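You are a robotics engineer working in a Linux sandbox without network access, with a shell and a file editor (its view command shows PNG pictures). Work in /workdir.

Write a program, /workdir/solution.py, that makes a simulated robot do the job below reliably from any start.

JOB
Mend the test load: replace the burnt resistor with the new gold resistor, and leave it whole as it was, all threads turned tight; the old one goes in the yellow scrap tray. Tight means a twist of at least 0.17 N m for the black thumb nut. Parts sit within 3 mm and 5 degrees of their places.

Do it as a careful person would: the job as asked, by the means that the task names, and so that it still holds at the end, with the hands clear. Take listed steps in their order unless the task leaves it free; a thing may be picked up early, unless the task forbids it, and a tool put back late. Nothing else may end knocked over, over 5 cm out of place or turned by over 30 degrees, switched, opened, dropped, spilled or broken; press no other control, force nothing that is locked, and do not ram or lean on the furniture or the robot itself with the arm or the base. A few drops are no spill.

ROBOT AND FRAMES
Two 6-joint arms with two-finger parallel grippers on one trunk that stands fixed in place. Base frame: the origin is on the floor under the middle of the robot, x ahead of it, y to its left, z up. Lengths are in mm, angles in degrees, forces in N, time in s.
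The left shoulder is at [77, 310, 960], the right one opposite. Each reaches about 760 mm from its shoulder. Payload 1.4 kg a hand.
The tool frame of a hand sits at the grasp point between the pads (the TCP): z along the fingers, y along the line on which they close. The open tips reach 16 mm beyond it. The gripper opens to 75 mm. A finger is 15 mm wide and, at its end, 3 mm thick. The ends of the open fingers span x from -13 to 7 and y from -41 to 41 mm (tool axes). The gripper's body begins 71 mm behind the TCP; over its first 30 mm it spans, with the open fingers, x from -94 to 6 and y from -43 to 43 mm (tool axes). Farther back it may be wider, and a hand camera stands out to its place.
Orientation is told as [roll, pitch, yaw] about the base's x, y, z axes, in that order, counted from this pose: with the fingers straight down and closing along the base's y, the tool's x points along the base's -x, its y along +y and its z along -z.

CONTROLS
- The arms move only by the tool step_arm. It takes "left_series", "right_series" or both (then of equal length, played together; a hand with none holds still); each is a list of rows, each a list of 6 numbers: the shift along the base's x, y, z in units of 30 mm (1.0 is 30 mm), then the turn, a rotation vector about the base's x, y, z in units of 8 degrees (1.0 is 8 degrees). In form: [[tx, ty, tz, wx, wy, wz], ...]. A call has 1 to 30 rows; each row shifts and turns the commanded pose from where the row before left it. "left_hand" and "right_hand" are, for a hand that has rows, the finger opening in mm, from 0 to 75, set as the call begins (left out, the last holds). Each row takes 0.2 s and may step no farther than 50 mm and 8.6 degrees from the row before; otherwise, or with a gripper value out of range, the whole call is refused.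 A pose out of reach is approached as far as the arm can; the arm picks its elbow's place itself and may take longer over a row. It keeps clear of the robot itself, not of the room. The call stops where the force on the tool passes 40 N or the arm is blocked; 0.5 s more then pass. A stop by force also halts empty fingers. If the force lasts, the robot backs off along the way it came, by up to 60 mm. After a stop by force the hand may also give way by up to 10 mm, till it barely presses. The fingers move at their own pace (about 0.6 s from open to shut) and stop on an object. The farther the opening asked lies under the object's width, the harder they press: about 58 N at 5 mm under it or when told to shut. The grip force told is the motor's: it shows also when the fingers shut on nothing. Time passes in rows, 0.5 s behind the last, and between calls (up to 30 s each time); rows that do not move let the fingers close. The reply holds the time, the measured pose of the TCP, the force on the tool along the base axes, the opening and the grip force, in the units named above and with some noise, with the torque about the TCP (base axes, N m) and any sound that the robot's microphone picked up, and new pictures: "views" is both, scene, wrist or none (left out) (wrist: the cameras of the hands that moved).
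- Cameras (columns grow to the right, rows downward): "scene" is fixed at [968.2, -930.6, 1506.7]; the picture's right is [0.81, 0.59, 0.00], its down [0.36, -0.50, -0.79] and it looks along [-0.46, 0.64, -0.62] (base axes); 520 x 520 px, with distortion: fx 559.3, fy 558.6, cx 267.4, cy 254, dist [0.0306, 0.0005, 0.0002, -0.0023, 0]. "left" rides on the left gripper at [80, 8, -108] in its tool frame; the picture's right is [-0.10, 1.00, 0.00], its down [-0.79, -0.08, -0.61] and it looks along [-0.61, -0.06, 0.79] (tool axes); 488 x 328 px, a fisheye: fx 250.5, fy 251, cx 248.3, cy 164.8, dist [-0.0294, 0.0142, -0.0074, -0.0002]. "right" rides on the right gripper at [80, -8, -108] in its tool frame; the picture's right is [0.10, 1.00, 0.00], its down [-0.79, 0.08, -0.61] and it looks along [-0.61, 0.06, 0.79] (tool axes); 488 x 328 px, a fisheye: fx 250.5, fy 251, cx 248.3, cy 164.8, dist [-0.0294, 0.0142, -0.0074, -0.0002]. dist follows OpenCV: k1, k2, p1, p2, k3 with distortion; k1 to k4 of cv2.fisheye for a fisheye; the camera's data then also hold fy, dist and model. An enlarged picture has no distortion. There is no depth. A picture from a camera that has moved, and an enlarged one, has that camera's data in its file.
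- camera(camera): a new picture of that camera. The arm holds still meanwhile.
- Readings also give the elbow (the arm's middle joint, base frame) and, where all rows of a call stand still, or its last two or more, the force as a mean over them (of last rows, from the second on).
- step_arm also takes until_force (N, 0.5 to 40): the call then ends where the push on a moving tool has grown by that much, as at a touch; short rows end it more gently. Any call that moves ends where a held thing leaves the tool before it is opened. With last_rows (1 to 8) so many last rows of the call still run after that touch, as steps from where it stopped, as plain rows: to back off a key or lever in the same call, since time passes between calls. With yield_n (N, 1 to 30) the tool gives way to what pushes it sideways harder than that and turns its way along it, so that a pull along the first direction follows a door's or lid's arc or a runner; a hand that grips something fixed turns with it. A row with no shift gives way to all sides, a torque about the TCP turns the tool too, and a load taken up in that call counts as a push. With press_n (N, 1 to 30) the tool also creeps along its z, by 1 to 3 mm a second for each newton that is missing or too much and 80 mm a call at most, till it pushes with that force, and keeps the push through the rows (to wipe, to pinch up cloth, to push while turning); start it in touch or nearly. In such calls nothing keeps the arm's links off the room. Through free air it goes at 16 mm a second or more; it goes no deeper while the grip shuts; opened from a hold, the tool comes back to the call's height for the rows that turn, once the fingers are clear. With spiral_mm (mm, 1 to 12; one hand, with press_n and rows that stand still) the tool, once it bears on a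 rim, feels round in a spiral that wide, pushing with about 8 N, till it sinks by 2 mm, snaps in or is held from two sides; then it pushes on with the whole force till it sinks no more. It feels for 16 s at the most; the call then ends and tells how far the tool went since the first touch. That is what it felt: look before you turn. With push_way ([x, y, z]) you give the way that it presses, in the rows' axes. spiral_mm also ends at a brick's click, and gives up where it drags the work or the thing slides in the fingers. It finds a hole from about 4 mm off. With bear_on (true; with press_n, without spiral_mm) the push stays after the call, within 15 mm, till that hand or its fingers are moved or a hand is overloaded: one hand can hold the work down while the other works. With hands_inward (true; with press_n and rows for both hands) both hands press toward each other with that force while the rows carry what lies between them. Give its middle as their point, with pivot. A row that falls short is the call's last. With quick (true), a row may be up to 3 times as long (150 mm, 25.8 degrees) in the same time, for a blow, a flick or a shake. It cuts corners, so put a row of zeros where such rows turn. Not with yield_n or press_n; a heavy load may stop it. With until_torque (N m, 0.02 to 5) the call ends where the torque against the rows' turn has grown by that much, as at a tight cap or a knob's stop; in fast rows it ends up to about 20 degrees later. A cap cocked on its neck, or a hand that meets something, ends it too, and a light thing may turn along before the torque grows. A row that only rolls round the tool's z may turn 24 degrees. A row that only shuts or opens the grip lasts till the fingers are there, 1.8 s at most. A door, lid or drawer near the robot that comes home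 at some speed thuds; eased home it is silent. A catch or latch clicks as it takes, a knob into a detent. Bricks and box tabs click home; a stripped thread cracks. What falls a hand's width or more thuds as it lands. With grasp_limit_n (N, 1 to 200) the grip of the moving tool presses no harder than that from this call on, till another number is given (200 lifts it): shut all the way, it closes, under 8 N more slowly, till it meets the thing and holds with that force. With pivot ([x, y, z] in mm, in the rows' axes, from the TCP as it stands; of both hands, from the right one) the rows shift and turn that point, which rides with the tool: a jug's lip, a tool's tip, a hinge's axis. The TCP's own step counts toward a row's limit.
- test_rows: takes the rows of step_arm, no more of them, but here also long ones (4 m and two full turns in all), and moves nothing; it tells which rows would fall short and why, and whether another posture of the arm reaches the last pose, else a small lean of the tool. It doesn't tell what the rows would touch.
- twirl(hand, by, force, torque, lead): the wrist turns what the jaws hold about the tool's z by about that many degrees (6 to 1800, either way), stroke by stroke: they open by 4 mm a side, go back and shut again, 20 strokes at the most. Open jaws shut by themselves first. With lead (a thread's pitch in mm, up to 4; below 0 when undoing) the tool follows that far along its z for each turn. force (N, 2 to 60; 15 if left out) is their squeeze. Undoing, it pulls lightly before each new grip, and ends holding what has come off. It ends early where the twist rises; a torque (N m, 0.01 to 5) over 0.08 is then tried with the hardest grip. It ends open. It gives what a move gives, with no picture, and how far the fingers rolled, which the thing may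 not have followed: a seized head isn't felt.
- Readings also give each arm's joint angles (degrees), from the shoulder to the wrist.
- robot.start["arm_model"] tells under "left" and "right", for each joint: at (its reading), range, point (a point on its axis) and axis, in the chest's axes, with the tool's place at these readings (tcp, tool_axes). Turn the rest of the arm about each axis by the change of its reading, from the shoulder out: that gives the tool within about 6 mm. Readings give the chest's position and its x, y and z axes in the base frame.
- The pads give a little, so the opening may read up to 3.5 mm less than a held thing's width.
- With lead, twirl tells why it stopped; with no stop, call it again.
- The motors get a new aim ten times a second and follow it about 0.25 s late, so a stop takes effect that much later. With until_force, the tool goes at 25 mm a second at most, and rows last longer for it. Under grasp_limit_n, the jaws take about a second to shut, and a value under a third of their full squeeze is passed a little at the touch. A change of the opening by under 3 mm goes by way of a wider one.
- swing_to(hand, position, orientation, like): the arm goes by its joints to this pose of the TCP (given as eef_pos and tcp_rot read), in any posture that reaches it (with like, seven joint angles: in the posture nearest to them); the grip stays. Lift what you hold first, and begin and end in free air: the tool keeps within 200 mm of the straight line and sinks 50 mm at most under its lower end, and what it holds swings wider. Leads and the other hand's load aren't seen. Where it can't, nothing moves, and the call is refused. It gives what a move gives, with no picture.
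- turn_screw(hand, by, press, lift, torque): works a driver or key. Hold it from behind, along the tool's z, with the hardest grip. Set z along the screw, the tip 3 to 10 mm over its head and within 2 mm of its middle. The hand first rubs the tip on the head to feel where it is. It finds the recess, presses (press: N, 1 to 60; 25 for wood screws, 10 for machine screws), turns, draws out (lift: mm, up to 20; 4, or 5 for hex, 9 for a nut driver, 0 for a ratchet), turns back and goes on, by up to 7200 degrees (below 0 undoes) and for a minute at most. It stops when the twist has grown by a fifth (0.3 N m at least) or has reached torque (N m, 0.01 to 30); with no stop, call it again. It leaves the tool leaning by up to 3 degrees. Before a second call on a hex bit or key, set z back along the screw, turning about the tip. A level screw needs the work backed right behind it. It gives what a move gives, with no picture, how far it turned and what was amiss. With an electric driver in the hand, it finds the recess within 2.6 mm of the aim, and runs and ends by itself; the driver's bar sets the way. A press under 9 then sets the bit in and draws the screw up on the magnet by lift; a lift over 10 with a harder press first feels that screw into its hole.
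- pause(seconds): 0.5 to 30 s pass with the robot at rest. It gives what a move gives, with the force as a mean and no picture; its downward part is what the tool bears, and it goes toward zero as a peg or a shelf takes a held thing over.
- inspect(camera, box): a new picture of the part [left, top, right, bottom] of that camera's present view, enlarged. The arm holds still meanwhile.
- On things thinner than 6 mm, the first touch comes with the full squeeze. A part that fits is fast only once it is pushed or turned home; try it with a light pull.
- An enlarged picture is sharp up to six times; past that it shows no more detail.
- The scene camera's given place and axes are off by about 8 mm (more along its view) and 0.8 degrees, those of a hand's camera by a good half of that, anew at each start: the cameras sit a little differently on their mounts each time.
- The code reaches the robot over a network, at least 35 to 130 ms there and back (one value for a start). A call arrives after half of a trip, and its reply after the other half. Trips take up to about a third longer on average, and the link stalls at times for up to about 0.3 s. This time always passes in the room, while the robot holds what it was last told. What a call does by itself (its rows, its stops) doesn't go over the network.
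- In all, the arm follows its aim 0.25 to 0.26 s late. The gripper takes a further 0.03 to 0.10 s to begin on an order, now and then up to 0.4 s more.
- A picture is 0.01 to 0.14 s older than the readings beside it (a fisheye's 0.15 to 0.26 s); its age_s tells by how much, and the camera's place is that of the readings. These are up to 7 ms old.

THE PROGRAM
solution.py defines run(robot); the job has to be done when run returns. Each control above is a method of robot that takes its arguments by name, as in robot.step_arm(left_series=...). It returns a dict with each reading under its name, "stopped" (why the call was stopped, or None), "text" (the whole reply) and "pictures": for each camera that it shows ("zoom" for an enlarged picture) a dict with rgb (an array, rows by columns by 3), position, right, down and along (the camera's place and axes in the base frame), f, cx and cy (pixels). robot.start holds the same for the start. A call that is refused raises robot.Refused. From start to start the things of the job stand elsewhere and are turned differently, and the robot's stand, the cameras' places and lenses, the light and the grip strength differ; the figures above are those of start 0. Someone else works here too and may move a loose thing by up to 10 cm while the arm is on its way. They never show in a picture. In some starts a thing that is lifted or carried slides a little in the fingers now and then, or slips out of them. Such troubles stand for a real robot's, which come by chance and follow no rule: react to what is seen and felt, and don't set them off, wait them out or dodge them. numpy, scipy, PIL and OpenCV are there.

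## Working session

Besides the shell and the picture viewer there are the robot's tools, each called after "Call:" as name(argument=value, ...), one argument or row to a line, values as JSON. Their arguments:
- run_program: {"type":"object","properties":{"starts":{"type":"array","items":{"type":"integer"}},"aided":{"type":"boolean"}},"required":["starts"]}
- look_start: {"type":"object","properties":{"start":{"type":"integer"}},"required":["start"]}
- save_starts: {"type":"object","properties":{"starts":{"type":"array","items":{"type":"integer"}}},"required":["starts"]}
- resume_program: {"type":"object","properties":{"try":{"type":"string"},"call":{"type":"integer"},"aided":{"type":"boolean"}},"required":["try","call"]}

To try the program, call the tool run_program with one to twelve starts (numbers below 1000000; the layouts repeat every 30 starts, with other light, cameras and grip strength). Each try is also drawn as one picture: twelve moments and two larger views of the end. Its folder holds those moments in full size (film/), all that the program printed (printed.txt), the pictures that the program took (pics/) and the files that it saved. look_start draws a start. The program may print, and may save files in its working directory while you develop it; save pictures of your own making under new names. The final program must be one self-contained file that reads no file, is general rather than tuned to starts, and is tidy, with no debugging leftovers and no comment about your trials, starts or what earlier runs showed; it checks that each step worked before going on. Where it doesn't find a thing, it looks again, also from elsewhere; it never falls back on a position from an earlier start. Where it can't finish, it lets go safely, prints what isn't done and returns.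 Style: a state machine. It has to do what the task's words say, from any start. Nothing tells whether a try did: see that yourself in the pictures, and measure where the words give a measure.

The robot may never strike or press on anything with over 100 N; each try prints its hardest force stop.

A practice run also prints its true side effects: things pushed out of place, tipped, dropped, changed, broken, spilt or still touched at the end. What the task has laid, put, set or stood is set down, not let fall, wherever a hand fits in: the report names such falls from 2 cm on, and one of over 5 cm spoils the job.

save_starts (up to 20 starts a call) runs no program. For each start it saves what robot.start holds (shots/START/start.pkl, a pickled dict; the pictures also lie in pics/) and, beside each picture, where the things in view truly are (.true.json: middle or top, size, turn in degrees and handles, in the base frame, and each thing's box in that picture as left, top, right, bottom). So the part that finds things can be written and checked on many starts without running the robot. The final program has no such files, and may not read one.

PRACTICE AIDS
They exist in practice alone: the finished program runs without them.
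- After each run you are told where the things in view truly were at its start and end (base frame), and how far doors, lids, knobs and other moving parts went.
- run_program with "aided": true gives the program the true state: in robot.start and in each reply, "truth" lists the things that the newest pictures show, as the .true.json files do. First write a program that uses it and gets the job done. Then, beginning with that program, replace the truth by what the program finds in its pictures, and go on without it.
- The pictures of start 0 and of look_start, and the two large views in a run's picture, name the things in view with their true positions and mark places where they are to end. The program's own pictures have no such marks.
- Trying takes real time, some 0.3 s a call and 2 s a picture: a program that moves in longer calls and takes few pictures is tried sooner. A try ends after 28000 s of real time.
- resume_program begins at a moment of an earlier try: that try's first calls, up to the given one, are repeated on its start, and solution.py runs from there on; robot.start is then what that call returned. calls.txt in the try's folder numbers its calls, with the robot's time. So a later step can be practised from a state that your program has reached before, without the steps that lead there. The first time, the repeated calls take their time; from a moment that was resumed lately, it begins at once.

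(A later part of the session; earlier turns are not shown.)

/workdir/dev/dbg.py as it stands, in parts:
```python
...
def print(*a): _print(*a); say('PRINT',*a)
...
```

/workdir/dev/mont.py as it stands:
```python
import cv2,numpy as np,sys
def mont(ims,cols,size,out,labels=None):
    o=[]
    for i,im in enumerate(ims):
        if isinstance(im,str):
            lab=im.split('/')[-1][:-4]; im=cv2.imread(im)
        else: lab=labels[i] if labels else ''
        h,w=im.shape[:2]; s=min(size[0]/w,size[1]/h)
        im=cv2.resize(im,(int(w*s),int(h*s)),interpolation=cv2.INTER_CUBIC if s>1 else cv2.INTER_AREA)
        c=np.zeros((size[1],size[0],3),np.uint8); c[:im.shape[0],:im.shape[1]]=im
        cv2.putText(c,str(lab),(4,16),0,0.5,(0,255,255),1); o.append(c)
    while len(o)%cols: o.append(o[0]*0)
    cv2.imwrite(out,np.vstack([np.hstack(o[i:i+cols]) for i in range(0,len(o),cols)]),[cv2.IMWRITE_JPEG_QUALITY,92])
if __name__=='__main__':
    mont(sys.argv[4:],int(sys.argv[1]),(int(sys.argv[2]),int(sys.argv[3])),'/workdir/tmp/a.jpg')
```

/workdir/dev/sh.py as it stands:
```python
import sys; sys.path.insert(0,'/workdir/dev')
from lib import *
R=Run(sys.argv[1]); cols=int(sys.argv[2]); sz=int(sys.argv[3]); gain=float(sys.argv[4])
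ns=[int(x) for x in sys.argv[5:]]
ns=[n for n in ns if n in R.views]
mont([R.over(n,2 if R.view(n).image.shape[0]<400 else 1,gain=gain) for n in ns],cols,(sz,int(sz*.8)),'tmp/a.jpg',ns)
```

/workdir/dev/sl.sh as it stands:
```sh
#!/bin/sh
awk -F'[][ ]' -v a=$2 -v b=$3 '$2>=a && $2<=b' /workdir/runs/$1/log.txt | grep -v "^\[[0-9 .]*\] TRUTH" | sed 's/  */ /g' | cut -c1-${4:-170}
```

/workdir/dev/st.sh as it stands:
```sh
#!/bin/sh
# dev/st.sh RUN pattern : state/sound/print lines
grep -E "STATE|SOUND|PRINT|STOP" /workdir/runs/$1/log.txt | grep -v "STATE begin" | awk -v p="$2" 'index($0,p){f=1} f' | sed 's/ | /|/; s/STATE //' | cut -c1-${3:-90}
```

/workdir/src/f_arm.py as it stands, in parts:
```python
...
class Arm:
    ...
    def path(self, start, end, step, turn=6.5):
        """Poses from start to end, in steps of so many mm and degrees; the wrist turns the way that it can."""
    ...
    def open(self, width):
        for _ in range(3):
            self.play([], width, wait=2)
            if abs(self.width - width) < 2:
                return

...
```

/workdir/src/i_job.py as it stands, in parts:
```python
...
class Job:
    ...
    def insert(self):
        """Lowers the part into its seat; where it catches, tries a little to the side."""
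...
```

```bash
cd /workdir; cat > dev/an33.py <<'E'
import sys,re; sys.path.insert(0,'/workdir/dev')
from lib import *
d=sys.argv[1]; a,b=int(sys.argv[2]),int(sys.argv[3]); key=sys.argv[4]
D=pickle.load(open('/workdir/runs/'+d+'/dbg.pkl','rb'))
last=None
for v in D['views']:
    if a<=v['n']<=b and v['truth']:
        T={t['name']:t for t in v['truth']}
        s=[(t['name'][:14],t.get('centre'),t.get('yaw'),t.get('tilt')) for t in v['truth'] if key in t['name']]
        if s!=last: print(v['n'],s)
        last=s
E
python - <<'E'
import pickle
D=pickle.load(open('/workdir/runs/014_start24/dbg.pkl','rb'))
for v in D['views']:
    if v['n']>360: 
        for t in v['truth']: print({k:x for k,x in t.items()})
        break
E
python dev/an33.py 014_start7 370 660 resistor | cut -c1-330 | head -70
```

```text
{'name': 'black heat sink', 'centre': [435.0, 185.0, 816.0], 'size': [160.0, 36.0, 16.0], 'yaw': 0.0, 'tilt': 0, 'foot_top_z': [808.0, 824.0]}
{'name': 'red vented cover', 'centre': [458.0, 424.0, 812.0], 'size': [176.0, 92.0, 24.0], 'yaw': -90.0, 'tilt': 0, 'foot_top_z': [800.0, 824.0]}
{'name': 'gold resistor', 'centre': [460.0, 41.0, 826.0], 'size': [18.0, 56.0, 20.0], 'yaw': -90.0, 'tilt': 0, 'foot_top_z': [816.0, 836.0]}
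{'name': 'gold resistor', 'centre': [459.0, 0.0, 835.0], 'size': [18.0, 56.0, 20.0], 'yaw': -89.0, 'tilt': 1, 'foot_top_z': [824.0, 845.0]}
{'name': 'gold resistor', 'centre': [460.0, -43.0, 826.0], 'size': [18.0, 56.0, 20.0], 'yaw': -90.0, 'tilt': 0, 'foot_top_z': [816.0, 836.0]}
{'name': 'black thumb nut', 'centre': [461.0, 131.0, 815.0], 'size': [25.0, 25.0, 15.0], 'yaw': -102.0, 'tilt': 0, 'foot_top_z': [808.0, 823.0]}
{'name': 'black thumb nut', 'centre': [512.0, 127.0, 815.0], 'size': [25.0, 25.0, 15.0], 'yaw': -33.0, 'tilt': 0, 'foot_top_z': [808.0, 823.0]}
{'name': 'burnt resistor', 'centre': [469.0, -180.0, 822.0], 'size': [18.0, 56.0, 20.0], 'yaw': -135.0, 'tilt': 0, 'foot_top_z': [812.0, 832.0]}
{'name': 'scrap tray', 'top': [460.0, -175.0, 812.0], 'size': [84.0, 114.0], 'yaw': -90.0}
{'name': 'test load case', 'centre': [460.0, -1.0, 835.0], 'size': [176.0, 92.0, 55.0], 'yaw': -90.0, 'tilt': 0, 'foot_top_z': [808.0, 863.0]}
{'name': 'teal kit board', 'centre': [450.0, 0.0, 806.0], 'size': [470.0, 170.0, 13.0], 'yaw': -90.0, 'tilt': 0, 'foot_top_z': [800.0, 813.0]}
{'name': 'yellow scrap tray', 'centre': [460.0, -175.0, 821.0], 'size': [90.0, 120.0, 26.0], 'yaw': -90.0, 'tilt': 0, 'foot_top_z': [808.0, 834.0]}
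{'name': 'coin cell marked C', 'centre': [615.0, 228.0, 802.0], 'size': [20.0, 20.0, 3.0], 'yaw': 30.0, 'tilt': 0, 'foot_top_z': [800.0, 803.0]}
{'name': 'dark red radio development board', 'centre': [748.0, 4.0, 808.0], 'size': [61.0, 116.0, 16.0], 'yaw': 2.0, 'tilt': 0, 'foot_top_z': [800.0, 815.0]}
{'name': 'coin cell marked B', 'centre': [603.0, 264.0, 802.0], 'size': [20.0, 20.0, 3.0], 'yaw': 30.0, 'tilt': 0, 'foot_top_z': [800.0, 803.0]}
{'name': 'radio module', 'centre': [774.0, -26.0, 817.0], 'size': [66.0, 31.0, 9.0], 'yaw': 2.0, 'tilt': 0, 'foot_top_z': [812.0, 822.0]}
386 [('gold resistor', [410.0, 41.0, 826.0], -90.0, 0), ('gold resistor', [411.0, -1.0, 838.0], -90.0, 1), ('gold resistor', [410.0, -43.0, 826.0], -90.0, 0), ('burnt resistor', [458.0, -162.0, 822.0], -141.0, 0)]
388 [('gold resistor', [410.0, 41.0, 826.0], -90.0, 0), ('gold resistor', [410.0, -1.0, 851.0], -90.0, 1), ('gold resistor', [410.0, -43.0, 826.0], -90.0, 0), ('burnt resistor', [458.0, -162.0, 822.0], -141.0, 0)]
392 [('gold resistor', [410.0, 41.0, 826.0], -90.0, 0), ('gold resistor', [410.0, -1.0, 837.0], -90.0, 1), ('gold resistor', [410.0, -43.0, 826.0], -90.0, 0), ('burnt resistor', [458.0, -162.0, 822.0], -141.0, 0)]
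399 [('gold resistor', [410.0, 41.0, 826.0], -90.0, 0), ('gold resistor', [411.0, -1.0, 834.0], -90.0, 1), ('gold resistor', [410.0, -43.0, 826.0], -90.0, 0), ('burnt resistor', [458.0, -162.0, 822.0], -141.0, 0)]
402 [('gold resistor', [410.0, 41.0, 826.0], -90.0, 0), ('gold resistor', [410.0, -1.0, 834.0], -90.0, 1), ('gold resistor', [410.0, -43.0, 826.0], -90.0, 0), ('burnt resistor', [458.0, -162.0, 822.0], -141.0, 0)]
420 [('gold resistor', [411.0, 41.0, 826.0], -90.0, 0), ('gold resistor', [411.0, -1.0, 837.0], -90.0, 2), ('gold resistor', [411.0, -43.0, 826.0], -90.0, 0), ('burnt resistor', [459.0, -162.0, 822.0], -141.0, 0)]
422 [('gold resistor', [411.0, 41.0, 826.0], -90.0, 0), ('gold resistor', [411.0, -1.0, 851.0], -90.0, 0), ('gold resistor', [411.0, -43.0, 826.0], -90.0, 0), ('burnt resistor', [459.0, -162.0, 822.0], -141.0, 0)]
427 [('gold resistor', [411.0, 41.0, 826.0], -90.0, 0), ('gold resistor', [411.0, -2.0, 839.0], -90.0, 1), ('gold resistor', [411.0, -43.0, 826.0], -90.0, 0), ('burnt resistor', [459.0, -162.0, 822.0], -141.0, 0)]
431 [('gold resistor', [411.0, 41.0, 826.0], -90.0, 0), ('gold resistor', [410.0, -1.0, 834.0], -90.0, 0), ('gold resistor', [411.0, -43.0, 826.0], -90.0, 0), ('burnt resistor', [459.0, -162.0, 822.0], -141.0, 0)]
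448 [('gold resistor', [411.0, 41.0, 826.0], -90.0, 0), ('gold resistor', [411.0, -1.0, 838.0], -90.0, 1), ('gold resistor', [411.0, -43.0, 826.0], -90.0, 0), ('burnt resistor', [459.0, -162.0, 822.0], -141.0, 0)]
450 [('gold resistor', [411.0, 41.0, 826.0], -90.0, 0), ('gold resistor', [410.0, -2.0, 850.0], -90.0, 1), ('gold resistor', [411.0, -43.0, 826.0], -90.0, 0), ('burnt resistor', [459.0, -162.0, 822.0], -141.0, 0)]
457 [('gold resistor', [411.0, 41.0, 826.0], -90.0, 0), ('gold resistor', [411.0, -2.0, 838.0], -90.0, 1), ('gold resistor', [411.0, -43.0, 826.0], -90.0, 0), ('burnt resistor', [459.0, -162.0, 822.0], -141.0, 0)]
461 [('gold resistor', [411.0, 41.0, 826.0], -90.0, 0), ('gold resistor', [410.0, -1.0, 836.0], -90.0, 1), ('gold resistor', [411.0, -43.0, 826.0], -90.0, 0), ('burnt resistor', [459.0, -162.0, 822.0], -141.0, 0)]
479 [('gold resistor', [411.0, 41.0, 826.0], -90.0, 0), ('gold resistor', [412.0, -1.0, 838.0], -90.0, 1), ('gold resistor', [411.0, -43.0, 826.0], -90.0, 0), ('burnt resistor', [459.0, -162.0, 822.0], -141.0, 0)]
481 [('gold resistor', [411.0, 41.0, 826.0], -90.0, 0), ('gold resistor', [412.0, -1.0, 851.0], -90.0, 0), ('gold resistor', [411.0, -43.0, 826.0], -90.0, 0), ('burnt resistor', [459.0, -162.0, 822.0], -141.0, 0)]
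485 [('gold resistor', [411.0, 41.0, 826.0], -90.0, 0), ('gold resistor', [410.0, -2.0, 837.0], -90.0, 1), ('gold resistor', [411.0, -43.0, 826.0], -90.0, 0), ('burnt resistor', [459.0, -162.0, 822.0], -141.0, 0)]
491 [('gold resistor', [411.0, 41.0, 826.0], -90.0, 0), ('gold resistor', [410.0, -2.0, 834.0], -90.0, 1), ('gold resistor', [411.0, -43.0, 826.0], -90.0, 0), ('burnt resistor', [459.0, -162.0, 822.0], -141.0, 0)]
508 [('gold resistor', [411.0, 41.0, 826.0], -90.0, 0), ('gold resistor', [411.0, -1.0, 838.0], -90.0, 1), ('gold resistor', [411.0, -43.0, 826.0], -90.0, 0), ('burnt resistor', [459.0, -162.0, 822.0], -141.0, 0)]
510 [('gold resistor', [411.0, 41.0, 826.0], -90.0, 0), ('gold resistor', [412.0, -2.0, 851.0], -90.0, 0), ('gold resistor', [411.0, -43.0, 826.0], -90.0, 0), ('burnt resistor', [459.0, -162.0, 822.0], -141.0, 0)]
513 [('gold resistor', [411.0, 41.0, 826.0], -90.0, 0), ('gold resistor', [411.0, -1.0, 838.0], -90.0, 1), ('gold resistor', [411.0, -43.0, 826.0], -90.0, 0), ('burnt resistor', [459.0, -162.0, 822.0], -141.0, 0)]
516 [('gold resistor', [411.0, 41.0, 826.0], -90.0, 0), ('gold resistor', [410.0, -1.0, 835.0], -90.0, 1), ('gold resistor', [411.0, -43.0, 826.0], -90.0, 0), ('burnt resistor', [459.0, -162.0, 822.0], -141.0, 0)]
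530 [('gold resistor', [411.0, 41.0, 826.0], -90.0, 0), ('gold resistor', [411.0, -1.0, 827.0], -90.0, 0), ('gold resistor', [411.0, -43.0, 826.0], -90.0, 0), ('burnt resistor', [459.0, -162.0, 822.0], -141.0, 0)]
550 [('gold resistor', [411.0, 41.0, 826.0], -90.0, 0), ('gold resistor', [411.0, -2.0, 841.0], -90.0, 0), ('gold resistor', [411.0, -43.0, 826.0], -90.0, 0), ('burnt resistor', [459.0, -162.0, 822.0], -141.0, 0)]
552 [('gold resistor', [411.0, 41.0, 826.0], -90.0, 0), ('gold resistor', [411.0, -1.0, 855.0], -90.0, 1), ('gold resistor', [411.0, -43.0, 826.0], -90.0, 0), ('burnt resistor', [459.0, -162.0, 822.0], -141.0, 0)]
554 [('gold resistor', [411.0, 41.0, 826.0], -90.0, 0), ('gold resistor', [410.0, -2.0, 850.0], -91.0, 0), ('gold resistor', [411.0, -43.0, 826.0], -90.0, 0), ('burnt resistor', [459.0, -162.0, 822.0], -141.0, 0)]
557 [('gold resistor', [411.0, 41.0, 826.0], -90.0, 0), ('gold resistor', [410.0, -2.0, 838.0], -91.0, 1), ('gold resistor', [411.0, -43.0, 826.0], -90.0, 0), ('burnt resistor', [459.0, -162.0, 822.0], -141.0, 0)]
558 [('gold resistor', [411.0, 41.0, 826.0], -90.0, 0), ('gold resistor', [410.0, -2.0, 837.0], -91.0, 1), ('gold resistor', [411.0, -43.0, 826.0], -90.0, 0), ('burnt resistor', [459.0, -162.0, 822.0], -141.0, 0)]
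560 [('gold resistor', [411.0, 41.0, 826.0], -90.0, 0), ('gold resistor', [411.0, -1.0, 835.0], -91.0, 1), ('gold resistor', [411.0, -43.0, 826.0], -90.0, 0), ('burnt resistor', [459.0, -162.0, 822.0], -141.0, 0)]
577 [('gold resistor', [411.0, 41.0, 826.0], -90.0, 0), ('gold resistor', [411.0, -1.0, 839.0], -91.0, 1), ('gold resistor', [411.0, -43.0, 826.0], -90.0, 0), ('burnt resistor', [459.0, -163.0, 822.0], -141.0, 0)]
579 [('gold resistor', [411.0, 41.0, 826.0], -90.0, 0), ('gold resistor', [411.0, 0.0, 854.0], -90.0, 1), ('gold resistor', [411.0, -43.0, 826.0], -90.0, 0), ('burnt resistor', [459.0, -163.0, 822.0], -141.0, 0)]
585 [('gold resistor', [411.0, 41.0, 826.0], -90.0, 0), ('gold resistor', [411.0, -1.0, 838.0], -90.0, 1), ('gold resistor', [411.0, -43.0, 826.0], -90.0, 0), ('burnt resistor', [459.0, -163.0, 822.0], -141.0, 0)]
588 [('gold resistor', [411.0, 41.0, 826.0], -90.0, 0), ('gold resistor', [410.0, -2.0, 835.0], -90.0, 1), ('gold resistor', [411.0, -43.0, 826.0], -90.0, 0), ('burnt resistor', [459.0, -163.0, 822.0], -141.0, 0)]
589 [('gold resistor', [411.0, 41.0, 826.0], -90.0, 0), ('gold resistor', [410.0, -1.0, 835.0], -90.0, 1), ('gold resistor', [411.0, -43.0, 826.0], -90.0, 0), ('burnt resistor', [459.0, -163.0, 822.0], -141.0, 0)]
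603 [('gold resistor', [411.0, 41.0, 826.0], -90.0, 0), ('gold resistor', [411.0, -1.0, 826.0], -90.0, 0), ('gold resistor', [411.0, -43.0, 826.0], -90.0, 0), ('burnt resistor', [459.0, -163.0, 822.0], -141.0, 0)]
621 [('gold resistor', [411.0, 41.0, 826.0], -90.0, 0), ('gold resistor', [412.0, -1.0, 847.0], -90.0, 0), ('gold resistor', [411.0, -43.0, 826.0], -90.0, 0), ('burnt resistor', [459.0, -163.0, 822.0], -141.0, 0)]
623 [('gold resistor', [411.0, 41.0, 826.0], -90.0, 0), ('gold resistor', [409.0, -3.0, 849.0], -91.0, 0), ('gold resistor', [411.0, -43.0, 826.0], -90.0, 0), ('burnt resistor', [459.0, -163.0, 822.0], -141.0, 0)]
626 [('gold resistor', [411.0, 41.0, 826.0], -90.0, 0), ('gold resistor', [409.0, -3.0, 838.0], -90.0, 1), ('gold resistor', [411.0, -43.0, 826.0], -90.0, 0), ('burnt resistor', [459.0, -163.0, 822.0], -141.0, 0)]
629 [('gold resistor', [411.0, 41.0, 826.0], -90.0, 0), ('gold resistor', [410.0, -2.0, 835.0], -90.0, 1), ('gold resistor', [411.0, -43.0, 826.0], -90.0, 0), ('burnt resistor', [459.0, -163.0, 822.0], -141.0, 0)]
641 [('gold resistor', [411.0, 41.0, 826.0], -90.0, 0), ('gold resistor', [411.0, -1.0, 826.0], -90.0, 0), ('gold resistor', [411.0, -43.0, 826.0], -90.0, 0), ('burnt resistor', [459.0, -163.0, 822.0], -141.0, 0)]
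```

```bash
cd /workdir; dev/st.sh 014_start1 "fit the new" 150 | head -30; grep -n "out of reach" runs/014_start1/log.txt | head -3
```

```text
[312 543.5] put_in|fit the new resistor tries 0.25
[316 550.2] plan_hold|fit the new resistor tries 0.25
[316 550.2] approach|fit the new resistor tries 0.25
[318 553.6] PRINT Could not fit the new resistor: a pose on the way is out of reach
[318 553.6] recover|fit the new resistor tries 1.25
[319 555.0] PRINT Could not fit the new resistor: a pose on the way is out of reach
[319 555.0] recover|fit the new resistor tries 2.25
[320 556.0] PRINT Could not fit the new resistor: a pose on the way is out of reach
[320 556.0] recover|fit the new resistor tries 3.25
[321 557.1] PRINT Could not fit the new resistor: a pose on the way is out of reach
[321 557.1] recover|fit the new resistor tries 4.25
[322 558.1] PRINT Could not fit the new resistor: a pose on the way is out of reach
[322 558.1] recover|fit the new resistor tries 5.25
[323 559.2] PRINT Could not fit the new resistor: a pose on the way is out of reach
[323 559.2] recover|fit the new resistor tries 6.25
[324 560.2] PRINT Could not fit the new resistor: a pose on the way is out of reach
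[324 560.2] give_up|fit the new resistor tries 7.25
[326 562.3] PRINT Not done: fit the new resistor; fit the heat sink; fit the cover; fit the left thumb nut; fit the right thumb nut; take the hand cle
412:[318 553.6] PRINT Could not fit the new resistor: a pose on the way is out of reach
415:[319 555.0] PRINT Could not fit the new resistor: a pose on the way is out of reach
418:[320 556.0] PRINT Could not fit the new resistor: a pose on the way is out of reach
```

```bash
cd /workdir; dev/st.sh 014_start9 "take off the right" 150 | head -40
```

```text
[95 176.9] take_out|take off the right thumb nut tries 0.25
[100 183.0] unscrew|take off the right thumb nut tries 0.25
[218 385.8] PRINT Could not take off the right thumb nut: the nut does not come off
[218 385.8] recover|take off the right thumb nut tries 1.25
[220 388.5] take_out|take off the right thumb nut tries 1.5
[225 394.8] unscrew|take off the right thumb nut tries 1.5
[245 419.9] carry|take off the right thumb nut tries 1.5
[248 423.1] PRINT Could not take off the right thumb nut: there is no place to put the right thumb nut
[248 423.1] recover|take off the right thumb nut tries 2.5
[254 429.3] carry|take off the right thumb nut tries 2.5
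[257 431.0] PRINT Could not take off the right thumb nut: there is no place to put the right thumb nut
[257 431.0] recover|take off the right thumb nut tries 3.5
[263 437.2] carry|take off the right thumb nut tries 3.5
[266 438.9] PRINT Could not take off the right thumb nut: there is no place to put the right thumb nut
[266 438.9] recover|take off the right thumb nut tries 4.5
[272 445.2] carry|take off the right thumb nut tries 4.5
[275 447.0] PRINT Could not take off the right thumb nut: there is no place to put the right thumb nut
[275 447.0] recover|take off the right thumb nut tries 5.5
[281 453.2] carry|take off the right thumb nut tries 5.5
[284 454.9] PRINT Could not take off the right thumb nut: there is no place to put the right thumb nut
[284 454.9] recover|take off the right thumb nut tries 6.5
[290 461.2] carry|take off the right thumb nut tries 6.5
[293 462.9] PRINT Could not take off the right thumb nut: there is no place to put the right thumb nut
[293 462.9] give_up|take off the right thumb nut tries 7.5
[358 526.6] PRINT Not done: take off the right thumb nut; take off the cover; find the burnt resistor; take out the heat sink; read the labels; put th
```

```bash
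cd /workdir; dev/sl.sh 014_start1 312 320 230
```

```text
[312 543.5] fit TRAY_OUTLINE [ 2.91 -182.65 6.8 ] [ 0.74 -0.21 -0.01] d [ 5.3 -0.41 -2.54] sup 0.73 99
[312 543.5] STATE finish | put the burnt resistor in the scrap tray tries 0.5
[312 543.5] STATE begin | fit the new resistor tries 0
[312 543.5] STATE put_in | fit the new resistor tries 0.25
[313 547.4] travel.go at [ 34. 208. 95.5] [-24. 8. -0.] err [-0.4 -0.9 1.5 -0.2 -0. 0. ] F [0.2 0.1 0.4] M [ 0.02 -0.02 0.03] w 31.6 0.1
[314 547.4] fit BLOCK [ 86.32 186.07 5.01] [11.58 15.5 57.2 ] d [ 1.89 -0. 0.99] sup 0.88 102
[314 547.4] fit RESISTOR [ 86.32 186.11 4.82] [13. 15.64 57.66] d [ 0. 0.04 -0.19] sup 0.73 109
[315 550.2] travel.go at [-101.9 239.7 190.5] [-0. 8. 0.] err [-1.9 -0.3 0.5 0.2 0.1 -0.1] F [ 3.3 -0.8 1.6] M [-0.02 -0.01 -0.07] w 0.0 36.6
[316 550.2] STATE plan_hold | fit the new resistor tries 0.25
[316 550.2] STATE approach | fit the new resistor tries 0.25
[317 553.6] travel.go at [ 89.9 185.4 68. ] [-30. 4. -7.] err [-0.2 0.1 2.2 -0.2 0. 0.1] F [-6.6 1.3 -0.3] M [0.06 0. 0.02] w 72.0 0.0
[318 553.6] fit BLOCK [ 84.59 188.63 5.15] [21.22 21.07 55.86] d [-1.73 2.52 0.33] sup 0.51 95
[318 553.6] fit RESISTOR [ 83.77 189.23 6.33] [24.38 22.98 55.15] d [-0.83 0.6 1.18] sup 0.54 103
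[318 553.6] PRINT Could not fit the new resistor: a pose on the way is out of reach
[318 553.6] STATE recover | fit the new resistor tries 1.25
[319 555.0] recover.relax at [ 89.4 184.9 68.2] [-30. 4. -7.] err [-0.5 -0.6 0.2 0.1 0. -0.1] F [ 4.3 -1.4 0.3] M [-0.04 -0.02 0.01] w 72.0 0.1
[319 555.0] PRINT Could not fit the new resistor: a pose on the way is out of reach
[319 555.0] STATE recover | fit the new resistor tries 2.25
[320 556.0] recover.relax at [ 89. 184.4 68.1] [-30. 4. -7.] err [-0.4 -0.5 -0.1 0. 0.1 0. ] F [-2.5 0.3 -1.3] M [-0.05 -0.04 -0.01] w 72.0 0.1
[320 556.0] PRINT Could not fit the new resistor: a pose on the way is out of reach
[320 556.0] STATE recover | fit the new resistor tries 3.25
```

```bash
cd /workdir; dev/sl.sh 014_start9 95 150 200; python dev/an33.py 014_start9 95 260 nut | cut -c1-200
```

```text
[95 176.9] fit NUT [ -0.99 133.76 8.6 ] [ -0.93 0.12 -89.57] d [-0.32 1.88 0.57] sup 0.81 72
[95 176.9] STATE finish | take off the left thumb nut tries 0.5
[95 176.9] STATE begin | take off the right thumb nut tries 0
[95 176.9] STATE take_out | take off the right thumb nut tries 0.25
[96 179.7] travel.go at [-38.9 -33.7 145.1] [-47. 16. -0.] err [-1. -1.4 0.1 -0.3 -0.1 -0.3] F [-5. 4. -1.4] M [ 0. -0.03 0.01] w 44.1 0.1
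[97 179.7] fit COVER [ 2.62 -1.08 53.11] [-0.15 -0.22 0.91] d [ 2.62 -1.08 1.11] sup 0.99 411
[98 179.7] fit NUT [ 0.25 -71.92 54.99] [ 0.48 -0.27 -3.04] d [ 0.25 0.08 -0.01] sup 0.78 71
[99 183.0] travel.go at [-100.3 92.3 187.6] [0. 8. 0.] err [-0.3 2.2 -2.3 0.3 0.3 0.4] F [ 3.5 -2.8 2.5] M [ 0. 0.01 -0.02] w 0.0 33.1
[100 183.0] STATE unscrew | take off the right thumb nut tries 0.25
[101 187.9] travel.go at [ -0.4 -71.5 99.1] [-86. 29. 0.] err [-0.4 0.6 1.2 -0.4 -0.1 -0. ] F [-5.9 4.3 -1.2] M [-0.02 -0.06 0.05] w 44.3 0.1
[102 187.9] fit COVER [ 0.8 0.2 52.11] [-0.06 -0.25 0.04] d [0.8 0.2 0.11] sup 0.97 294
[103 189.2] measure.go at [ 0.1 -71. 73.2] [-86. 29. -0.] err [0.1 1. 0.4 0.1 0.1 0.1] F [ 5.6 -3.4 0.5] M [0.01 0.08 0. ] w 44.3 0.0
[104 189.2] fit COVER [-0.68 0.27 51.56] [ 0.07 0.05 -0.05] d [-0.68 0.27 -0.44] sup 0.91 312
[105 191.6] measure.go at [ -0.3 -72.6 74. ] [-42. 29. 0.] err [-0.4 -0.6 1.1 -0. -0.3 -0.1] F [-3.9 4.1 -0.8] M [-0.03 -0.02 -0.04] w 44.3 0.0
[106 191.6] fit COVER [-0.56 -1.86 52.88] [ 0.08 -0.03 -0.16] d [-0.56 -1.86 0.88] sup 0.94 303
[107 193.9] measure.go at [ -1.1 -71.8 73.3] [ 4. 29. 0.] err [-1.1 0.2 0.4 0.1 -0.2 0.2] F [-6.3 7.8 -1.4] M [-0.07 -0.05 -0.03] w 44.3 0.1
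[108 193.9] fit COVER [-0.57 0.73 51.14] [0. 0.08 0.27] d [-0.57 0.73 -0.86] sup 0.98 307
[109 197.6] measure.go at [ 1.6 -70.6 73.3] [-86. 29. -0.] err [ 0.8 0.6 0.2 -0.2 0. 0.2] F [-7.3 4.3 -0.3] M [ 0.02 -0.05 0.05] w 44.3 0.0
[110 197.6] fit COVER [ 1.56 1.59 51.34] [ 0. 0.37 -0.3 ] d [ 1.56 1.59 -0.66] sup 0.92 311
[111 197.6] fit NUT [ -0.14 -74.22 55.43] [ 0.15 -0.26 0.1 ] d [-0.14 -2.22 0.32] sup 0.69 72
[112 199.1] unscrew.go at [ 0.2 -71.8 70.6] [-86. 29. 0.] err [ 0.6 1. 1.3 -0. -0.1 0.2] F [-1.4 0.7 0.2] M [0.02 0.05 0.03] w 44.3 0.0
[113 201.9] unscrew.stroke at [ -2.3 -74. 69.5] [ 4. 29. -0.] err [-1.1 -0.4 0.2 -0.4 0.2 0.5] F [-6.4 10.4 0.1] M [-0.59 -0.23 -0.06] w 23.5 55.8
[114 204.1] unscrew.back at [ 0.1 -72.1 69.9] [-87. 29. 0.] err [ 0.6 0.7 0.2 -0.4 -0.3 -0.1] F [-6.8 4.3 -1.6] M [ 0.01 -0.04 0.05] w 39.8 0.0
[115 204.1] fit COVER [ 0.53 -0.97 53.42] [-0.21 -0.64 -0.51] d [ 0.53 -0.97 1.42] sup 0.89 307
[116 205.0] g.unscrew at [ -1.4 -71.5 66.7] [-86. 29. -0.] err [-1.4 0.5 -2. -0.1 0. -0.1] F [ 6.7 -4.9 -0.6] M [0.04 0.05 0.07] w 39.8 0.1
[117 208.6] unscrew.stroke at [ -2. -72.1 68.6] [ 3. 29. 0.] err [-1.1 0.5 0.6 0.3 -0.1 -0.1] F [-4.5 6.3 -0.1] M [-0.17 -0.04 -0.05] w 24.0 12.5
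[118 210.8] unscrew.back at [ 1.7 -71.9 69.5] [-86. 30. 0.] err [ 1.7 0.2 0.5 -0.5 -0.2 0. ] F [-7.3 4.2 -0.6] M [-0.01 -0.01 0.08] w 40.3 0.2
[119 214.5] unscrew.stroke at [ -1.9 -72.2 68.9] [ 3. 29. 0.] err [-1. 0.4 0.7 0.3 -0.1 -0. ] F [-4.9 5.1 0.4] M [ 0. -0.04 -0.07] w 24.5 14.3
[120 216.8] unscrew.back at [ 0.9 -71.5 70.1] [-86. 29. 0.] err [ 0.9 0.5 0.8 -0. -0. 0.1] F [-6.5 4.1 -0.6] M [0.02 0.02 0.01] w 40.3 0.0
[121 220.4] unscrew.stroke at [ -2. -72.4 70. ] [ 3. 29. 1.] err [-1.1 0.2 1.5 0.5 -0.1 0. ] F [-5.5 8.2 0.8] M [-0.13 0. -0.01] w 24.5 11.9
[122 222.6] unscrew.back at [ 1. -71.7 69.4] [-86. 29. -0.] err [ 1. 0.4 -0.1 -0.5 0. 0. ] F [-7. 3.9 -0.4] M [ 0.01 -0.08 0.03] w 40.2 0.0
[123 226.4] unscrew.stroke at [ -1.8 -72.6 69.6] [ 3. 29. 0.] err [-0.9 -0. 0.9 0.2 -0. -0.1] F [ 3.1 -1.9 1.5] M [ 0.06 0.04 -0.06] w 24.3 10.8
[124 228.6] unscrew.back at [ 1.9 -71.1 70.3] [-86. 29. 0.] err [ 1.8 0.9 0.5 -0.1 -0.1 0.1] F [-6.5 3.7 -0.8] M [ 0.02 -0.03 0.05] w 40.5 0.2
[125 228.6] fit COVER [-0.38 0.66 51.55] [0.27 0.37 0.12] d [-0.38 0.66 -0.45] sup 0.89 310
[126 229.6] g.unscrew at [ 1.6 -71.1 70.3] [-86. 29. 0.] err [ 1.6 0.9 0.6 -0.1 -0.1 0.1] F [-7.9 4.1 -1.5] M [ 0.03 -0.09 -0.01] w 40.5 0.0
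[127 233.1] unscrew.stroke at [ -3.2 -73.1 67.6] [ 3. 28. 0.] err [-2.4 0.2 -2. 0.1 0.7 -0.4] F [-4.8 7.1 0.5] M [-0.08 -0.02 -0.09] w 24.7 10.4
[128 235.3] unscrew.back at [ 0.9 -71.4 70.1] [-86. 29. 0.] err [ 0.9 0.7 0. -0.5 -0.1 0. ] F [-4.6 2.5 0.1] M [ 0.02 -0.03 0.03] w 39.6 0.1
[129 238.8] unscrew.stroke at [ -3.5 -73.2 67.8] [ 4. 28. 0.] err [-2.7 0.1 -2.2 -0. 0.6 0.1] F [-5.1 6.2 0. ] M [-0.21 -0.06 -0.12] w 24.4 14.0
[130 241.0] unscrew.back at [ 1. -72.2 71.6] [-87. 29. 0.] err [ 0.9 -0.1 1.3 -0.4 -0.2 -0.1] F [-5.5 4.4 -0.8] M [ 0.03 -0.07 0.07] w 40.3 0.0
[131 244.7] unscrew.stroke at [ -1.2 -73.1 71.1] [ 3. 29. 0.] err [-0.5 0.2 0.8 0.1 0. -0.3] F [-4.7 6.8 -0.4] M [-0.06 -0.03 -0.09] w 24.1 8.7
[132 246.9] unscrew.back at [ 0.9 -70.9 70.1] [-86. 29. -0.] err [ 0.9 1.2 -0.4 -0.3 0.1 0.1] F [-7.8 4.8 -0.5] M [-0.02 -0.03 0.08] w 40.4 0.0
[133 250.6] unscrew.stroke at [ -3.6 -73. 69.4] [ 3. 29. 0.] err [-2.8 0.2 -1. 0.2 0.4 -0. ] F [-4.6 6.5 0.7] M [-0.22 0.02 -0.05] w 24.1 11.1
[134 252.8] unscrew.back at [ 0.9 -70.8 71.7] [-87. 29. 0.] err [ 0.9 1.3 1. -0.1 -0.2 -0.1] F [-6.3 4.5 0.8] M [-0.03 -0.04 0.01] w 40.4 0.0
[135 252.8] fit COVER [ 0.08 -0.16 52.84] [ 0.02 -0.26 -0.12] d [ 0.08 -0.16 0.84] sup 0.88 306
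[136 253.8] g.unscrew at [ 0. -71.8 71.1] [-87. 29. 0.] err [ 0. 0.2 0.4 -0. -0.2 -0.1] F [-0.7 1.9 -1.2] M [0. 0.04 0.01] w 40.4 0.0
[137 257.5] unscrew.stroke at [ -3.5 -72.9 68.6] [ 3. 28. 0.] err [-2.8 0.2 -1.3 0.1 0.7 -0.2] F [-1.1 2.8 -0.2] M [-0.06 0. -0.11] w 24.1 11.4
[138 259.7] unscrew.back at [ 1.5 -70.7 71.9] [-86. 29. 0.] err [ 1.5 1.4 0.8 -0.4 -0.2 0.3] F [-2. 0.7 -0.1] M [ 0.01 -0.05 0.04] w 40.2 0.0
[139 263.4] unscrew.stroke at [ -3.6 -72.8 67.9] [ 3. 28. 0.] err [-2.9 0.3 -2.2 0. 0.7 -0.3] F [-4.8 6.3 0.4] M [ 0.03 0.03 -0.09] w 24.3 15.0
[140 265.7] unscrew.back at [ 1. -71.8 71.9] [-86. 29. -0.] err [ 1. 0.2 0.6 -0.3 0. 0.1] F [-6.7 4. -1.5] M [-0.02 0. 0.04] w 40.0 0.0
[141 269.4] unscrew.stroke at [ -3.1 -72.8 70.2] [ 3. 29. 0.] err [-2.5 0.3 -0.2 0.2 0.2 -0.2] F [-4.9 7.4 0.1] M [-0.14 0.07 -0.09] w 24.1 10.8
[142 271.6] unscrew.back at [ 2. -71.7 72.8] [-87. 29. 0.] err [ 2. 0.3 1.3 -0.2 -0.2 -0.1] F [-6.2 3.3 -0.8] M [-0.02 -0.04 0.04] w 39.8 0.0
[143 275.2] unscrew.stroke at [ -2.5 -72.8 71.9] [ 3. 29. 0.] err [-1.9 0.4 1.2 0.1 0.1 -0.3] F [-5.4 6.4 -0.4] M [-0.05 -0.01 -0.08] w 23.8 9.3
[144 277.3] unscrew.back at [ 0.6 -71.1 72.8] [-86. 29. 0.] err [ 0.6 0.9 1.1 -0.1 -0. -0. ] F [-7.3 4.2 -1.5] M [-0.04 -0.03 0.06] w 39.4 0.0
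[145 277.3] fit COVER [-0.32 0. 51.21] [ 0.05 0.36 -0.04] d [-0.32 0. -0.79] sup 0.91 313
[146 278.2] g.unscrew at [ 0.7 -71.3 72.8] [-87. 29. -0.] err [ 0.7 0.7 1.1 0.1 0.1 -0.1] F [-5.9 4.1 -0.4] M [-0.03 -0.07 0.02] w 39.4 0.0
[147 281.8] unscrew.stroke at [ -2.7 -72.5 69.4] [ 3. 28. 0.] err [-2.4 0.6 -2.3 0.2 0.7 -0.1] F [-4.9 5.6 0.6] M [-0.08 -0.03 -0.05] w 23.8 10.6
[148 284.0] unscrew.back at [ 0.1 -71.8 72.1] [-86. 29. -0.] err [ 0.1 0.2 0.1 -0.4 -0. 0.1] F [-6.6 3.5 -1.6] M [-0.01 -0.02 0.06] w 39.5 0.1
[149 287.7] unscrew.stroke at [ -2.5 -73.2 72. ] [ 3. 29. -0.] err [-2.2 -0. -0. -0. 0.1 -0.3] F [-5.1 7.3 -0.2] M [-0.12 0.05 -0.08] w 23.4 13.8
[150 289.9] unscrew.back at [ 0.9 -71.5 73.2] [-86. 29. -0.] err [ 0.9 0.6 0.9 -0.4 0.1 -0.2] F [-6.3 4.3 -0.9] M [ 0.05 -0.04 0.07] w 40.2 0.0
95 [('black thumb nu', [459.0, 132.0, 815.0], 39.0, 0), ('black thumb nu', [460.0, -72.0, 863.0], -90.0, 0)]
115 [('black thumb nu', [459.0, 132.0, 815.0], 39.0, 0), ('black thumb nu', [460.0, -72.0, 863.0], 1.0, 0)]
125 [('black thumb nu', [459.0, 132.0, 815.0], 39.0, 0), ('black thumb nu', [460.0, -72.0, 864.0], -1.0, 0)]
135 [('black thumb nu', [459.0, 132.0, 815.0], 39.0, 0), ('black thumb nu', [460.0, -72.0, 865.0], -6.0, 0)]
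145 [('black thumb nu', [459.0, 132.0, 815.0], 39.0, 0), ('black thumb nu', [460.0, -72.0, 866.0], -10.0, 0)]
155 [('black thumb nu', [459.0, 132.0, 815.0], 39.0, 0), ('black thumb nu', [460.0, -72.0, 867.0], -19.0, 0)]
159 [('black thumb nu', [459.0, 132.0, 815.0], 39.0, 0), ('black thumb nu', [460.0, -72.0, 867.0], 71.0, 0)]
167 [('black thumb nu', [459.0, 132.0, 815.0], 39.0, 0), ('black thumb nu', [460.0, -72.0, 867.0], 161.0, 0)]
175 [('black thumb nu', [459.0, 132.0, 815.0], 39.0, 0), ('black thumb nu', [460.0, -73.0, 868.0], -109.0, 0)]
179 [('black thumb nu', [459.0, 132.0, 815.0], 39.0, 0), ('black thumb nu', [460.0, -72.0, 868.0], -108.0, 0)]
184 [('black thumb nu', [459.0, 132.0, 815.0], 39.0, 0), ('black thumb nu', [460.0, -72.0, 868.0], -19.0, 0)]
194 [('black thumb nu', [459.0, 132.0, 815.0], 39.0, 0), ('black thumb nu', [460.0, -72.0, 868.0], 71.0, 0)]
198 [('black thumb nu', [459.0, 132.0, 815.0], 39.0, 0), ('black thumb nu', [460.0, -72.0, 869.0], 71.0, 0)]
203 [('black thumb nu', [459.0, 132.0, 815.0], 39.0, 0), ('black thumb nu', [460.0, -72.0, 868.0], 161.0, 0)]
207 [('black thumb nu', [459.0, 132.0, 815.0], 39.0, 0), ('black thumb nu', [460.0, -72.0, 869.0], 161.0, 0)]
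212 [('black thumb nu', [459.0, 132.0, 815.0], 39.0, 0), ('black thumb nu', [460.0, -72.0, 869.0], -109.0, 0)]
240 [('black thumb nu', [459.0, 132.0, 815.0], 39.0, 0), ('black thumb nu', [460.0, -73.0, 873.0], -19.0, 1)]
244 [('black thumb nu', [459.0, 132.0, 815.0], 39.0, 0), ('black thumb nu', [460.0, -73.0, 882.0], -19.0, 1)]
246 [('black thumb nu', [459.0, 132.0, 815.0], 39.0, 0), ('black thumb nu', [459.0, -73.0, 897.0], -19.0, 1)]
248 [('black thumb nu', [459.0, 132.0, 815.0], 39.0, 0), ('black thumb nu', [359.0, 90.0, 989.0], -24.0, 21)]
255 [('black thumb nu', [459.0, 132.0, 815.0], 39.0, 0), ('black thumb nu', [360.0, 90.0, 1006.0], -24.0, 20)]
257 [('black thumb nu', [459.0, 132.0, 815.0], 39.0, 0), ('black thumb nu', [362.0, 90.0, 989.0], -24.0, 20)]
```

```bash
cd /workdir; dev/sl.sh 014_start9 218 258 200; ls runs/014_start9/ckpt | sed -n 20,50p | tr '\n' ' '
```

```text
[218 385.8] unscrew.back at [ 0.4 -71.7 73.7] [-86. 29. 0.] err [ 0.3 0.4 0.9 -0.3 -0.3 0.1] F [-6. 5.3 -0.6] M [-0.03 0. 0.04] w 40.5 0.1
[218 385.8] PRINT Could not take off the right thumb nut: the nut does not come off
[218 385.8] STATE recover | take off the right thumb nut tries 1.25
[219 386.8] recover.relax at [ -0.7 -71.3 72.4] [-86. 29. 0.] err [-1.1 0.3 -1.3 0.1 0.2 -0. ] F [-1.9 2.7 -2.1] M [ 0. -0.01 0.02] w 40.5 0.1
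[220 388.5] recover.go at [ -0.1 -70.4 122.9] [-86. 29. 0.] err [ 0.6 1. 0.4 -0.2 -0.2 0.1] F [-5.3 4.1 -2.3] M [-0.03 -0.03 0.02] w 40.5 0.1
[220 388.5] STATE begin | take off the right thumb nut tries 1.25
[220 388.5] STATE take_out | take off the right thumb nut tries 1.5
[221 391.5] travel.go at [-39.4 -31.7 151.5] [-46. 16. -0.] err [-1.4 0.4 0.6 0.1 0.2 -0. ] F [ 3.2 -2.1 1.1] M [-0.04 0.04 -0.06] w 40.5 0.1
[222 391.5] fit COVER [-1.41 -0.96 52.27] [0.05 0.24 0.34] d [-1.41 -0.96 0.27] sup 0.99 409
[223 391.5] fit NUT [ 0.68 -72.43 60.09] [0.47 0.15 1.93] d [ 0.68 -0.43 -0.91] sup 0.72 68
[224 394.8] travel.go at [-101.8 93.2 189.2] [0. 8. 0.] err [-1.7 3.2 -0.8 0.4 0.2 0.2] F [ 2.8 -2.5 1.5] M [ 0.02 -0.01 -0.07] w 0.0 21.8
[225 394.8] STATE unscrew | take off the right thumb nut tries 1.5
[226 399.7] travel.go at [ 1.5 -71.7 104.2] [-86. 29. 0.] err [ 1.5 0.4 0.5 -0.3 -0.2 0.4] F [-5.5 3.9 -1. ] M [-0.02 -0.02 0.02] w 44.5 0.1
[227 399.7] fit COVER [ 1.3 0.94 51.27] [-0.07 -0.1 0.15] d [ 1.3 0.94 -0.73] sup 0.97 287
[228 400.9] measure.go at [ 1. -70.8 77.5] [-86. 29. -0.] err [ 1. 1.2 -1.2 0.2 0.2 0. ] F [ 3.8 -3.9 0.9] M [ 0.07 0.03 -0.02] w 44.5 0.1
[229 400.9] fit COVER [-0.34 0.69 51.29] [ 0.02 -0.07 0. ] d [-0.34 0.69 -0.71] sup 0.91 308
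[230 403.2] measure.go at [ -0.7 -71.5 77.1] [-42. 29. 0.] err [-0.7 0.5 -1.6 0. -0.2 -0.1] F [ 5. -3.7 0.2] M [ 0.06 0.03 -0.04] w 44.5 0.1
[231 403.2] fit COVER [-0.74 -1.24 53.66] [ 0.09 0.05 -0.22] d [-0.74 -1.24 1.66] sup 0.93 306
[232 405.6] measure.go at [ -1. -72.4 79.4] [ 3. 29. -0.] err [-1. -0.4 0.6 -0. -0.1 -0.4] F [-4.4 5. -1.2] M [-0.01 -0.02 -0.02] w 44.5 0.1
[233 405.6] fit COVER [-0.16 0.35 50.79] [-0.02 -0.05 0.17] d [-0.16 0.35 -1.21] sup 0.98 310
[234 409.4] measure.go at [ 1.1 -70.9 79.1] [-86. 29. -0.] err [ 0.3 0.4 0.7 -0.3 0. -0.1] F [-5.3 2.7 -0.9] M [ 0.02 -0.03 0.02] w 44.5 0.1
[235 409.4] fit COVER [ 0.73 0.81 52.02] [-0.03 0.05 0.04] d [0.73 0.81 0.02] sup 0.94 312
[236 409.4] fit NUT [ 0.19 -72.98 60.79] [0.3 0.13 2.12] d [ 0.19 -0.98 -0.17] sup 0.96 83
[237 410.8] unscrew.go at [ -0.8 -71.4 69.6] [-86. 29. -0.] err [-0.7 0.7 -2.8 -0. 0.2 -0.1] F [ 4.7 -3.1 0.6] M [ 0.05 0.05 -0.02] w 44.5 0.0
[238 413.7] unscrew.stroke at [ -1.1 -73.8 73.6] [ 3. 29. 0.] err [-0.3 -1. 0.8 0.1 -0.1 -0.1] F [-5. 6.9 -1. ] M [-0.06 0.02 -0.07] w 22.5 55.8
[239 415.4] unscrew.shut at [ -1.9 -72.5 71.6] [ 4. 29. 0.] err [-1.1 0.3 -1.1 0.3 0.1 0.1] F [ 2.5 -3. 0.4] M [-0.04 0.04 -0.02] w 22.7 34.5
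[240 415.4] fit COVER [-0.77 -0.46 52.85] [-0.02 -0.11 -0.03] d [-0.77 -0.46 0.85] sup 0.98 301
[241 416.5] comes_free.feel at [ -2.6 -72.3 73.6] [ 4. 29. 0.] err [-1.8 0.4 -1.7 0.3 0.1 0.1] F [ 0.1 0.4 -1.9] M [-0.04 0.02 -0.03] w 22.7 34.9
[242 417.5] comes_free.feel at [ -0.9 -73.8 79.3] [ 4. 29. -0.] err [-0.1 -0.9 1.2 -0.1 -0.3 0.2] F [ 1.6 -1.5 0.1] M [ 0. -0.01 -0.03] w 22.7 34.6
[243 418.4] comes_free.feel at [ -2.1 -73. 81. ] [ 4. 29. 0.] err [-1.3 -0.2 0.2 0. -0.1 0.1] F [-1.9 2.9 -1.4] M [ 0. -0.04 0.01] w 22.7 34.7
[244 418.4] fit COVER [-0.44 -0.8 52.69] [-0.05 -0.12 -0.05] d [-0.44 -0.8 0.69] sup 0.99 317
[245 419.9] unscrew.go at [ -3.1 -73.6 95.9] [ 4. 29. -0.] err [-1. -0.6 3. -0.1 -0. 0.1] F [-1.2 2.1 -0.7] M [-0.03 -0.03 -0.03] w 22.7 34.6
[245 419.9] STATE carry | take off the right thumb nut tries 1.5
[246 419.9] fit NUT [ -0.4 -73.92 89.18] [ 0.03 -0.93 0.21] d [ 1.6 -2.08 5.8 ] sup 0.81 47
[247 423.1] travel.go at [-102.5 90.8 189.2] [0. 8. 0.] err [-2.4 0.7 -0.7 0.2 0.5 0.2] F [ 3.7 -2.9 2.6] M [0.02 0.02 0.03] w 22.7 34.9
[248 423.1] PRINT Could not take off the right thumb nut: there is no place to put the right thumb nut
[248 423.1] STATE recover | take off the right thumb nut tries 2.5
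[249 424.5] recover.relax at [-102.7 89.8 189.8] [0. 8. 0.] err [-0.2 -1. 0.6 0. -0. -0.1] F [-1.9 1.3 -1.5] M [ 0. 0. -0.05] w 22.7 34.7
[250 425.5] recover.feel at [-103. 90.6 191.9] [0. 8. 0.] err [-0.5 -0.1 -0.5 0. -0. -0. ] F [ 0.2 0.6 -1.5] M [-0.03 -0.04 0.03] w 22.7 35.2
[251 426.4] recover.feel at [-102.5 91.5 193.9] [0. 8. 0.] err [-0. 0.7 -1.7 -0. 0. 0.1] F [-1.7 0.4 -1.8] M [-0.02 0.01 -0.03] w 22.7 34.5
[252 427.4] recover.feel at [-102.8 91.2 198.4] [0. 8. 0.] err [-0.3 0.4 -0.4 0. -0.1 0.1] F [-3.1 1.4 -2.6] M [ 0.02 -0.02 0.02] w 22.7 35.2
[253 428.3] recover.feel at [-102.3 91.4 202.1] [0. 8. 0.] err [ 0.2 0.6 0.1 -0.1 -0.2 0.2] F [-3.8 2.9 -2.3] M [-0.05 -0.01 0.01] w 22.7 34.4
[254 429.3] recover.feel at [-101.9 91.6 206.1] [0. 8. 0.] err [ 0.6 0.9 0.9 -0.1 -0.2 0.2] F [-1.8 0.6 -1.5] M [-0.01 0. 0.06] w 22.7 34.8
[254 429.3] STATE carry | take off the right thumb nut tries 2.5
[255 429.3] fit NUT [-102.06 91.36 199.28] [-0.56 20.55 -3.08] d [-0.15 -0.14 0.07] sup 0.89 50
[256 431.0] travel.go at [-100.4 89.9 189.4] [-0. 8. 0.] err [-0.4 -0.1 -0.6 0.1 -0.1 -0.1] F [ 4. -2.8 1.5] M [0.01 0.04 0.01] w 22.7 35.1
[257 431.0] PRINT Could not take off the right thumb nut: there is no place to put the right thumb nut
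[257 431.0] STATE recover | take off the right thumb nut tries 3.5
[258 432.4] recover.relax at [-100.7 90.2 189.6] [-0. 8. 0.] err [-0.3 0.3 0.1 0.1 0.1 0.1] F [ 2. -1.1 1.9] M [ 0. -0.01 0.01] w 22.7 34.6
0093_take_out.pkl 0095_begin.pkl 0095_finish.pkl 0095_take_out.pkl 0100_unscrew.pkl 0218_recover.pkl 0220_begin.pkl 0220_take_out.pkl 0225_unscrew.pkl 0245_carry.pkl 0248_recover.pkl 0254_carry.pkl 0257_recover.pkl 0263_carry.pkl 0266_recover.pkl 0272_carry.pkl 0275_recover.pkl 0281_carry.pkl 0284_recover.pkl 0290_carry.pkl 0293_give_up.pkl 
```

```bash
cd /workdir; python dev/sh.py 014_start1 2 600 1.3 314 318; python dev/an33.py 014_start1 310 320 "gold res" | cut -c1-300
```

```text
310 [('gold resistor', [409.0, -9.0, 826.0], -90.0, 0), ('gold resistor', [496.0, 137.0, 815.0], -33.0, 15), ('gold resistor', [409.0, -93.0, 826.0], -90.0, 0)]
```

View /workdir/tmp/a.jpg

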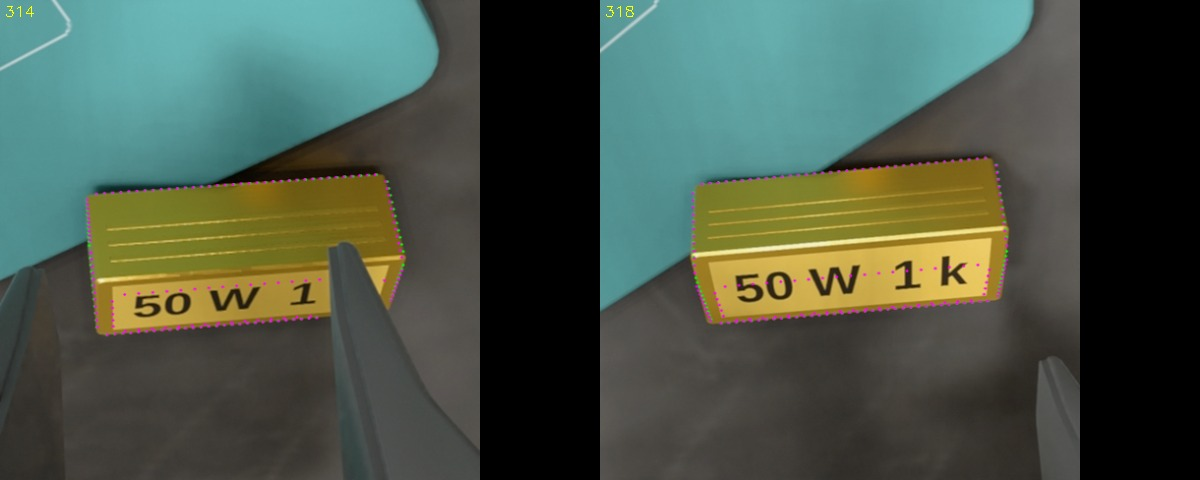

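```bash
cd /workdir; dev/st.sh 014_start25 "fit the left" 110 | head -40
```

```text
[891 1179.7] put_in|fit the left thumb nut tries 0.25
[893 1183.6] approach|fit the left thumb nut tries 0.25
[898 1189.4] grasp|fit the left thumb nut tries 0.25
[903 1196.7] lift|fit the left thumb nut tries 0.25
[907 1201.2] carry|fit the left thumb nut tries 0.25
[908 1201.2] start_thread|fit the left thumb nut tries 0.25
[942 1238.5] let_go|fit the left thumb nut tries 0.25
[945 1242.2] put_in|fit the left thumb nut tries 0.5
[948 1245.6] run_down|fit the left thumb nut tries 0.5
[959 1261.6] PRINT Could not fit the left thumb nut: the nut is not on its stud
[959 1261.6] recover|fit the left thumb nut tries 1.5
[961 1265.0] put_in|fit the left thumb nut tries 1.75
[964 1268.3] run_down|fit the left thumb nut tries 1.75
[975 1284.2] PRINT Could not fit the left thumb nut: the nut is not on its stud
[975 1284.2] recover|fit the left thumb nut tries 2.75
[977 1287.4] put_in|fit the left thumb nut tries 3.0
[980 1290.8] run_down|fit the left thumb nut tries 3.0
[991 1306.6] PRINT Could not fit the left thumb nut: the nut is not on its stud
[991 1306.6] recover|fit the left thumb nut tries 4.0
[993 1309.8] put_in|fit the left thumb nut tries 4.25
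[996 1313.1] run_down|fit the left thumb nut tries 4.25
[1007 1329.0] PRINT Could not fit the left thumb nut: the nut is not on its stud
[1007 1329.0] recover|fit the left thumb nut tries 5.25
[1009 1332.2] put_in|fit the left thumb nut tries 5.5
[1012 1335.6] run_down|fit the left thumb nut tries 5.5
[1023 1351.5] PRINT Could not fit the left thumb nut: the nut is not on its stud
[1023 1351.5] recover|fit the left thumb nut tries 6.5
[1025 1354.6] put_in|fit the left thumb nut tries 6.75
[1028 1358.0] run_down|fit the left thumb nut tries 6.75
[1039 1373.9] PRINT Could not fit the left thumb nut: the nut is not on its stud
[1039 1373.9] give_up|fit the left thumb nut tries 7.75
[1042 1378.7] PRINT Not done: fit the left thumb nut; fit the right thumb nut; take the hand clear
```

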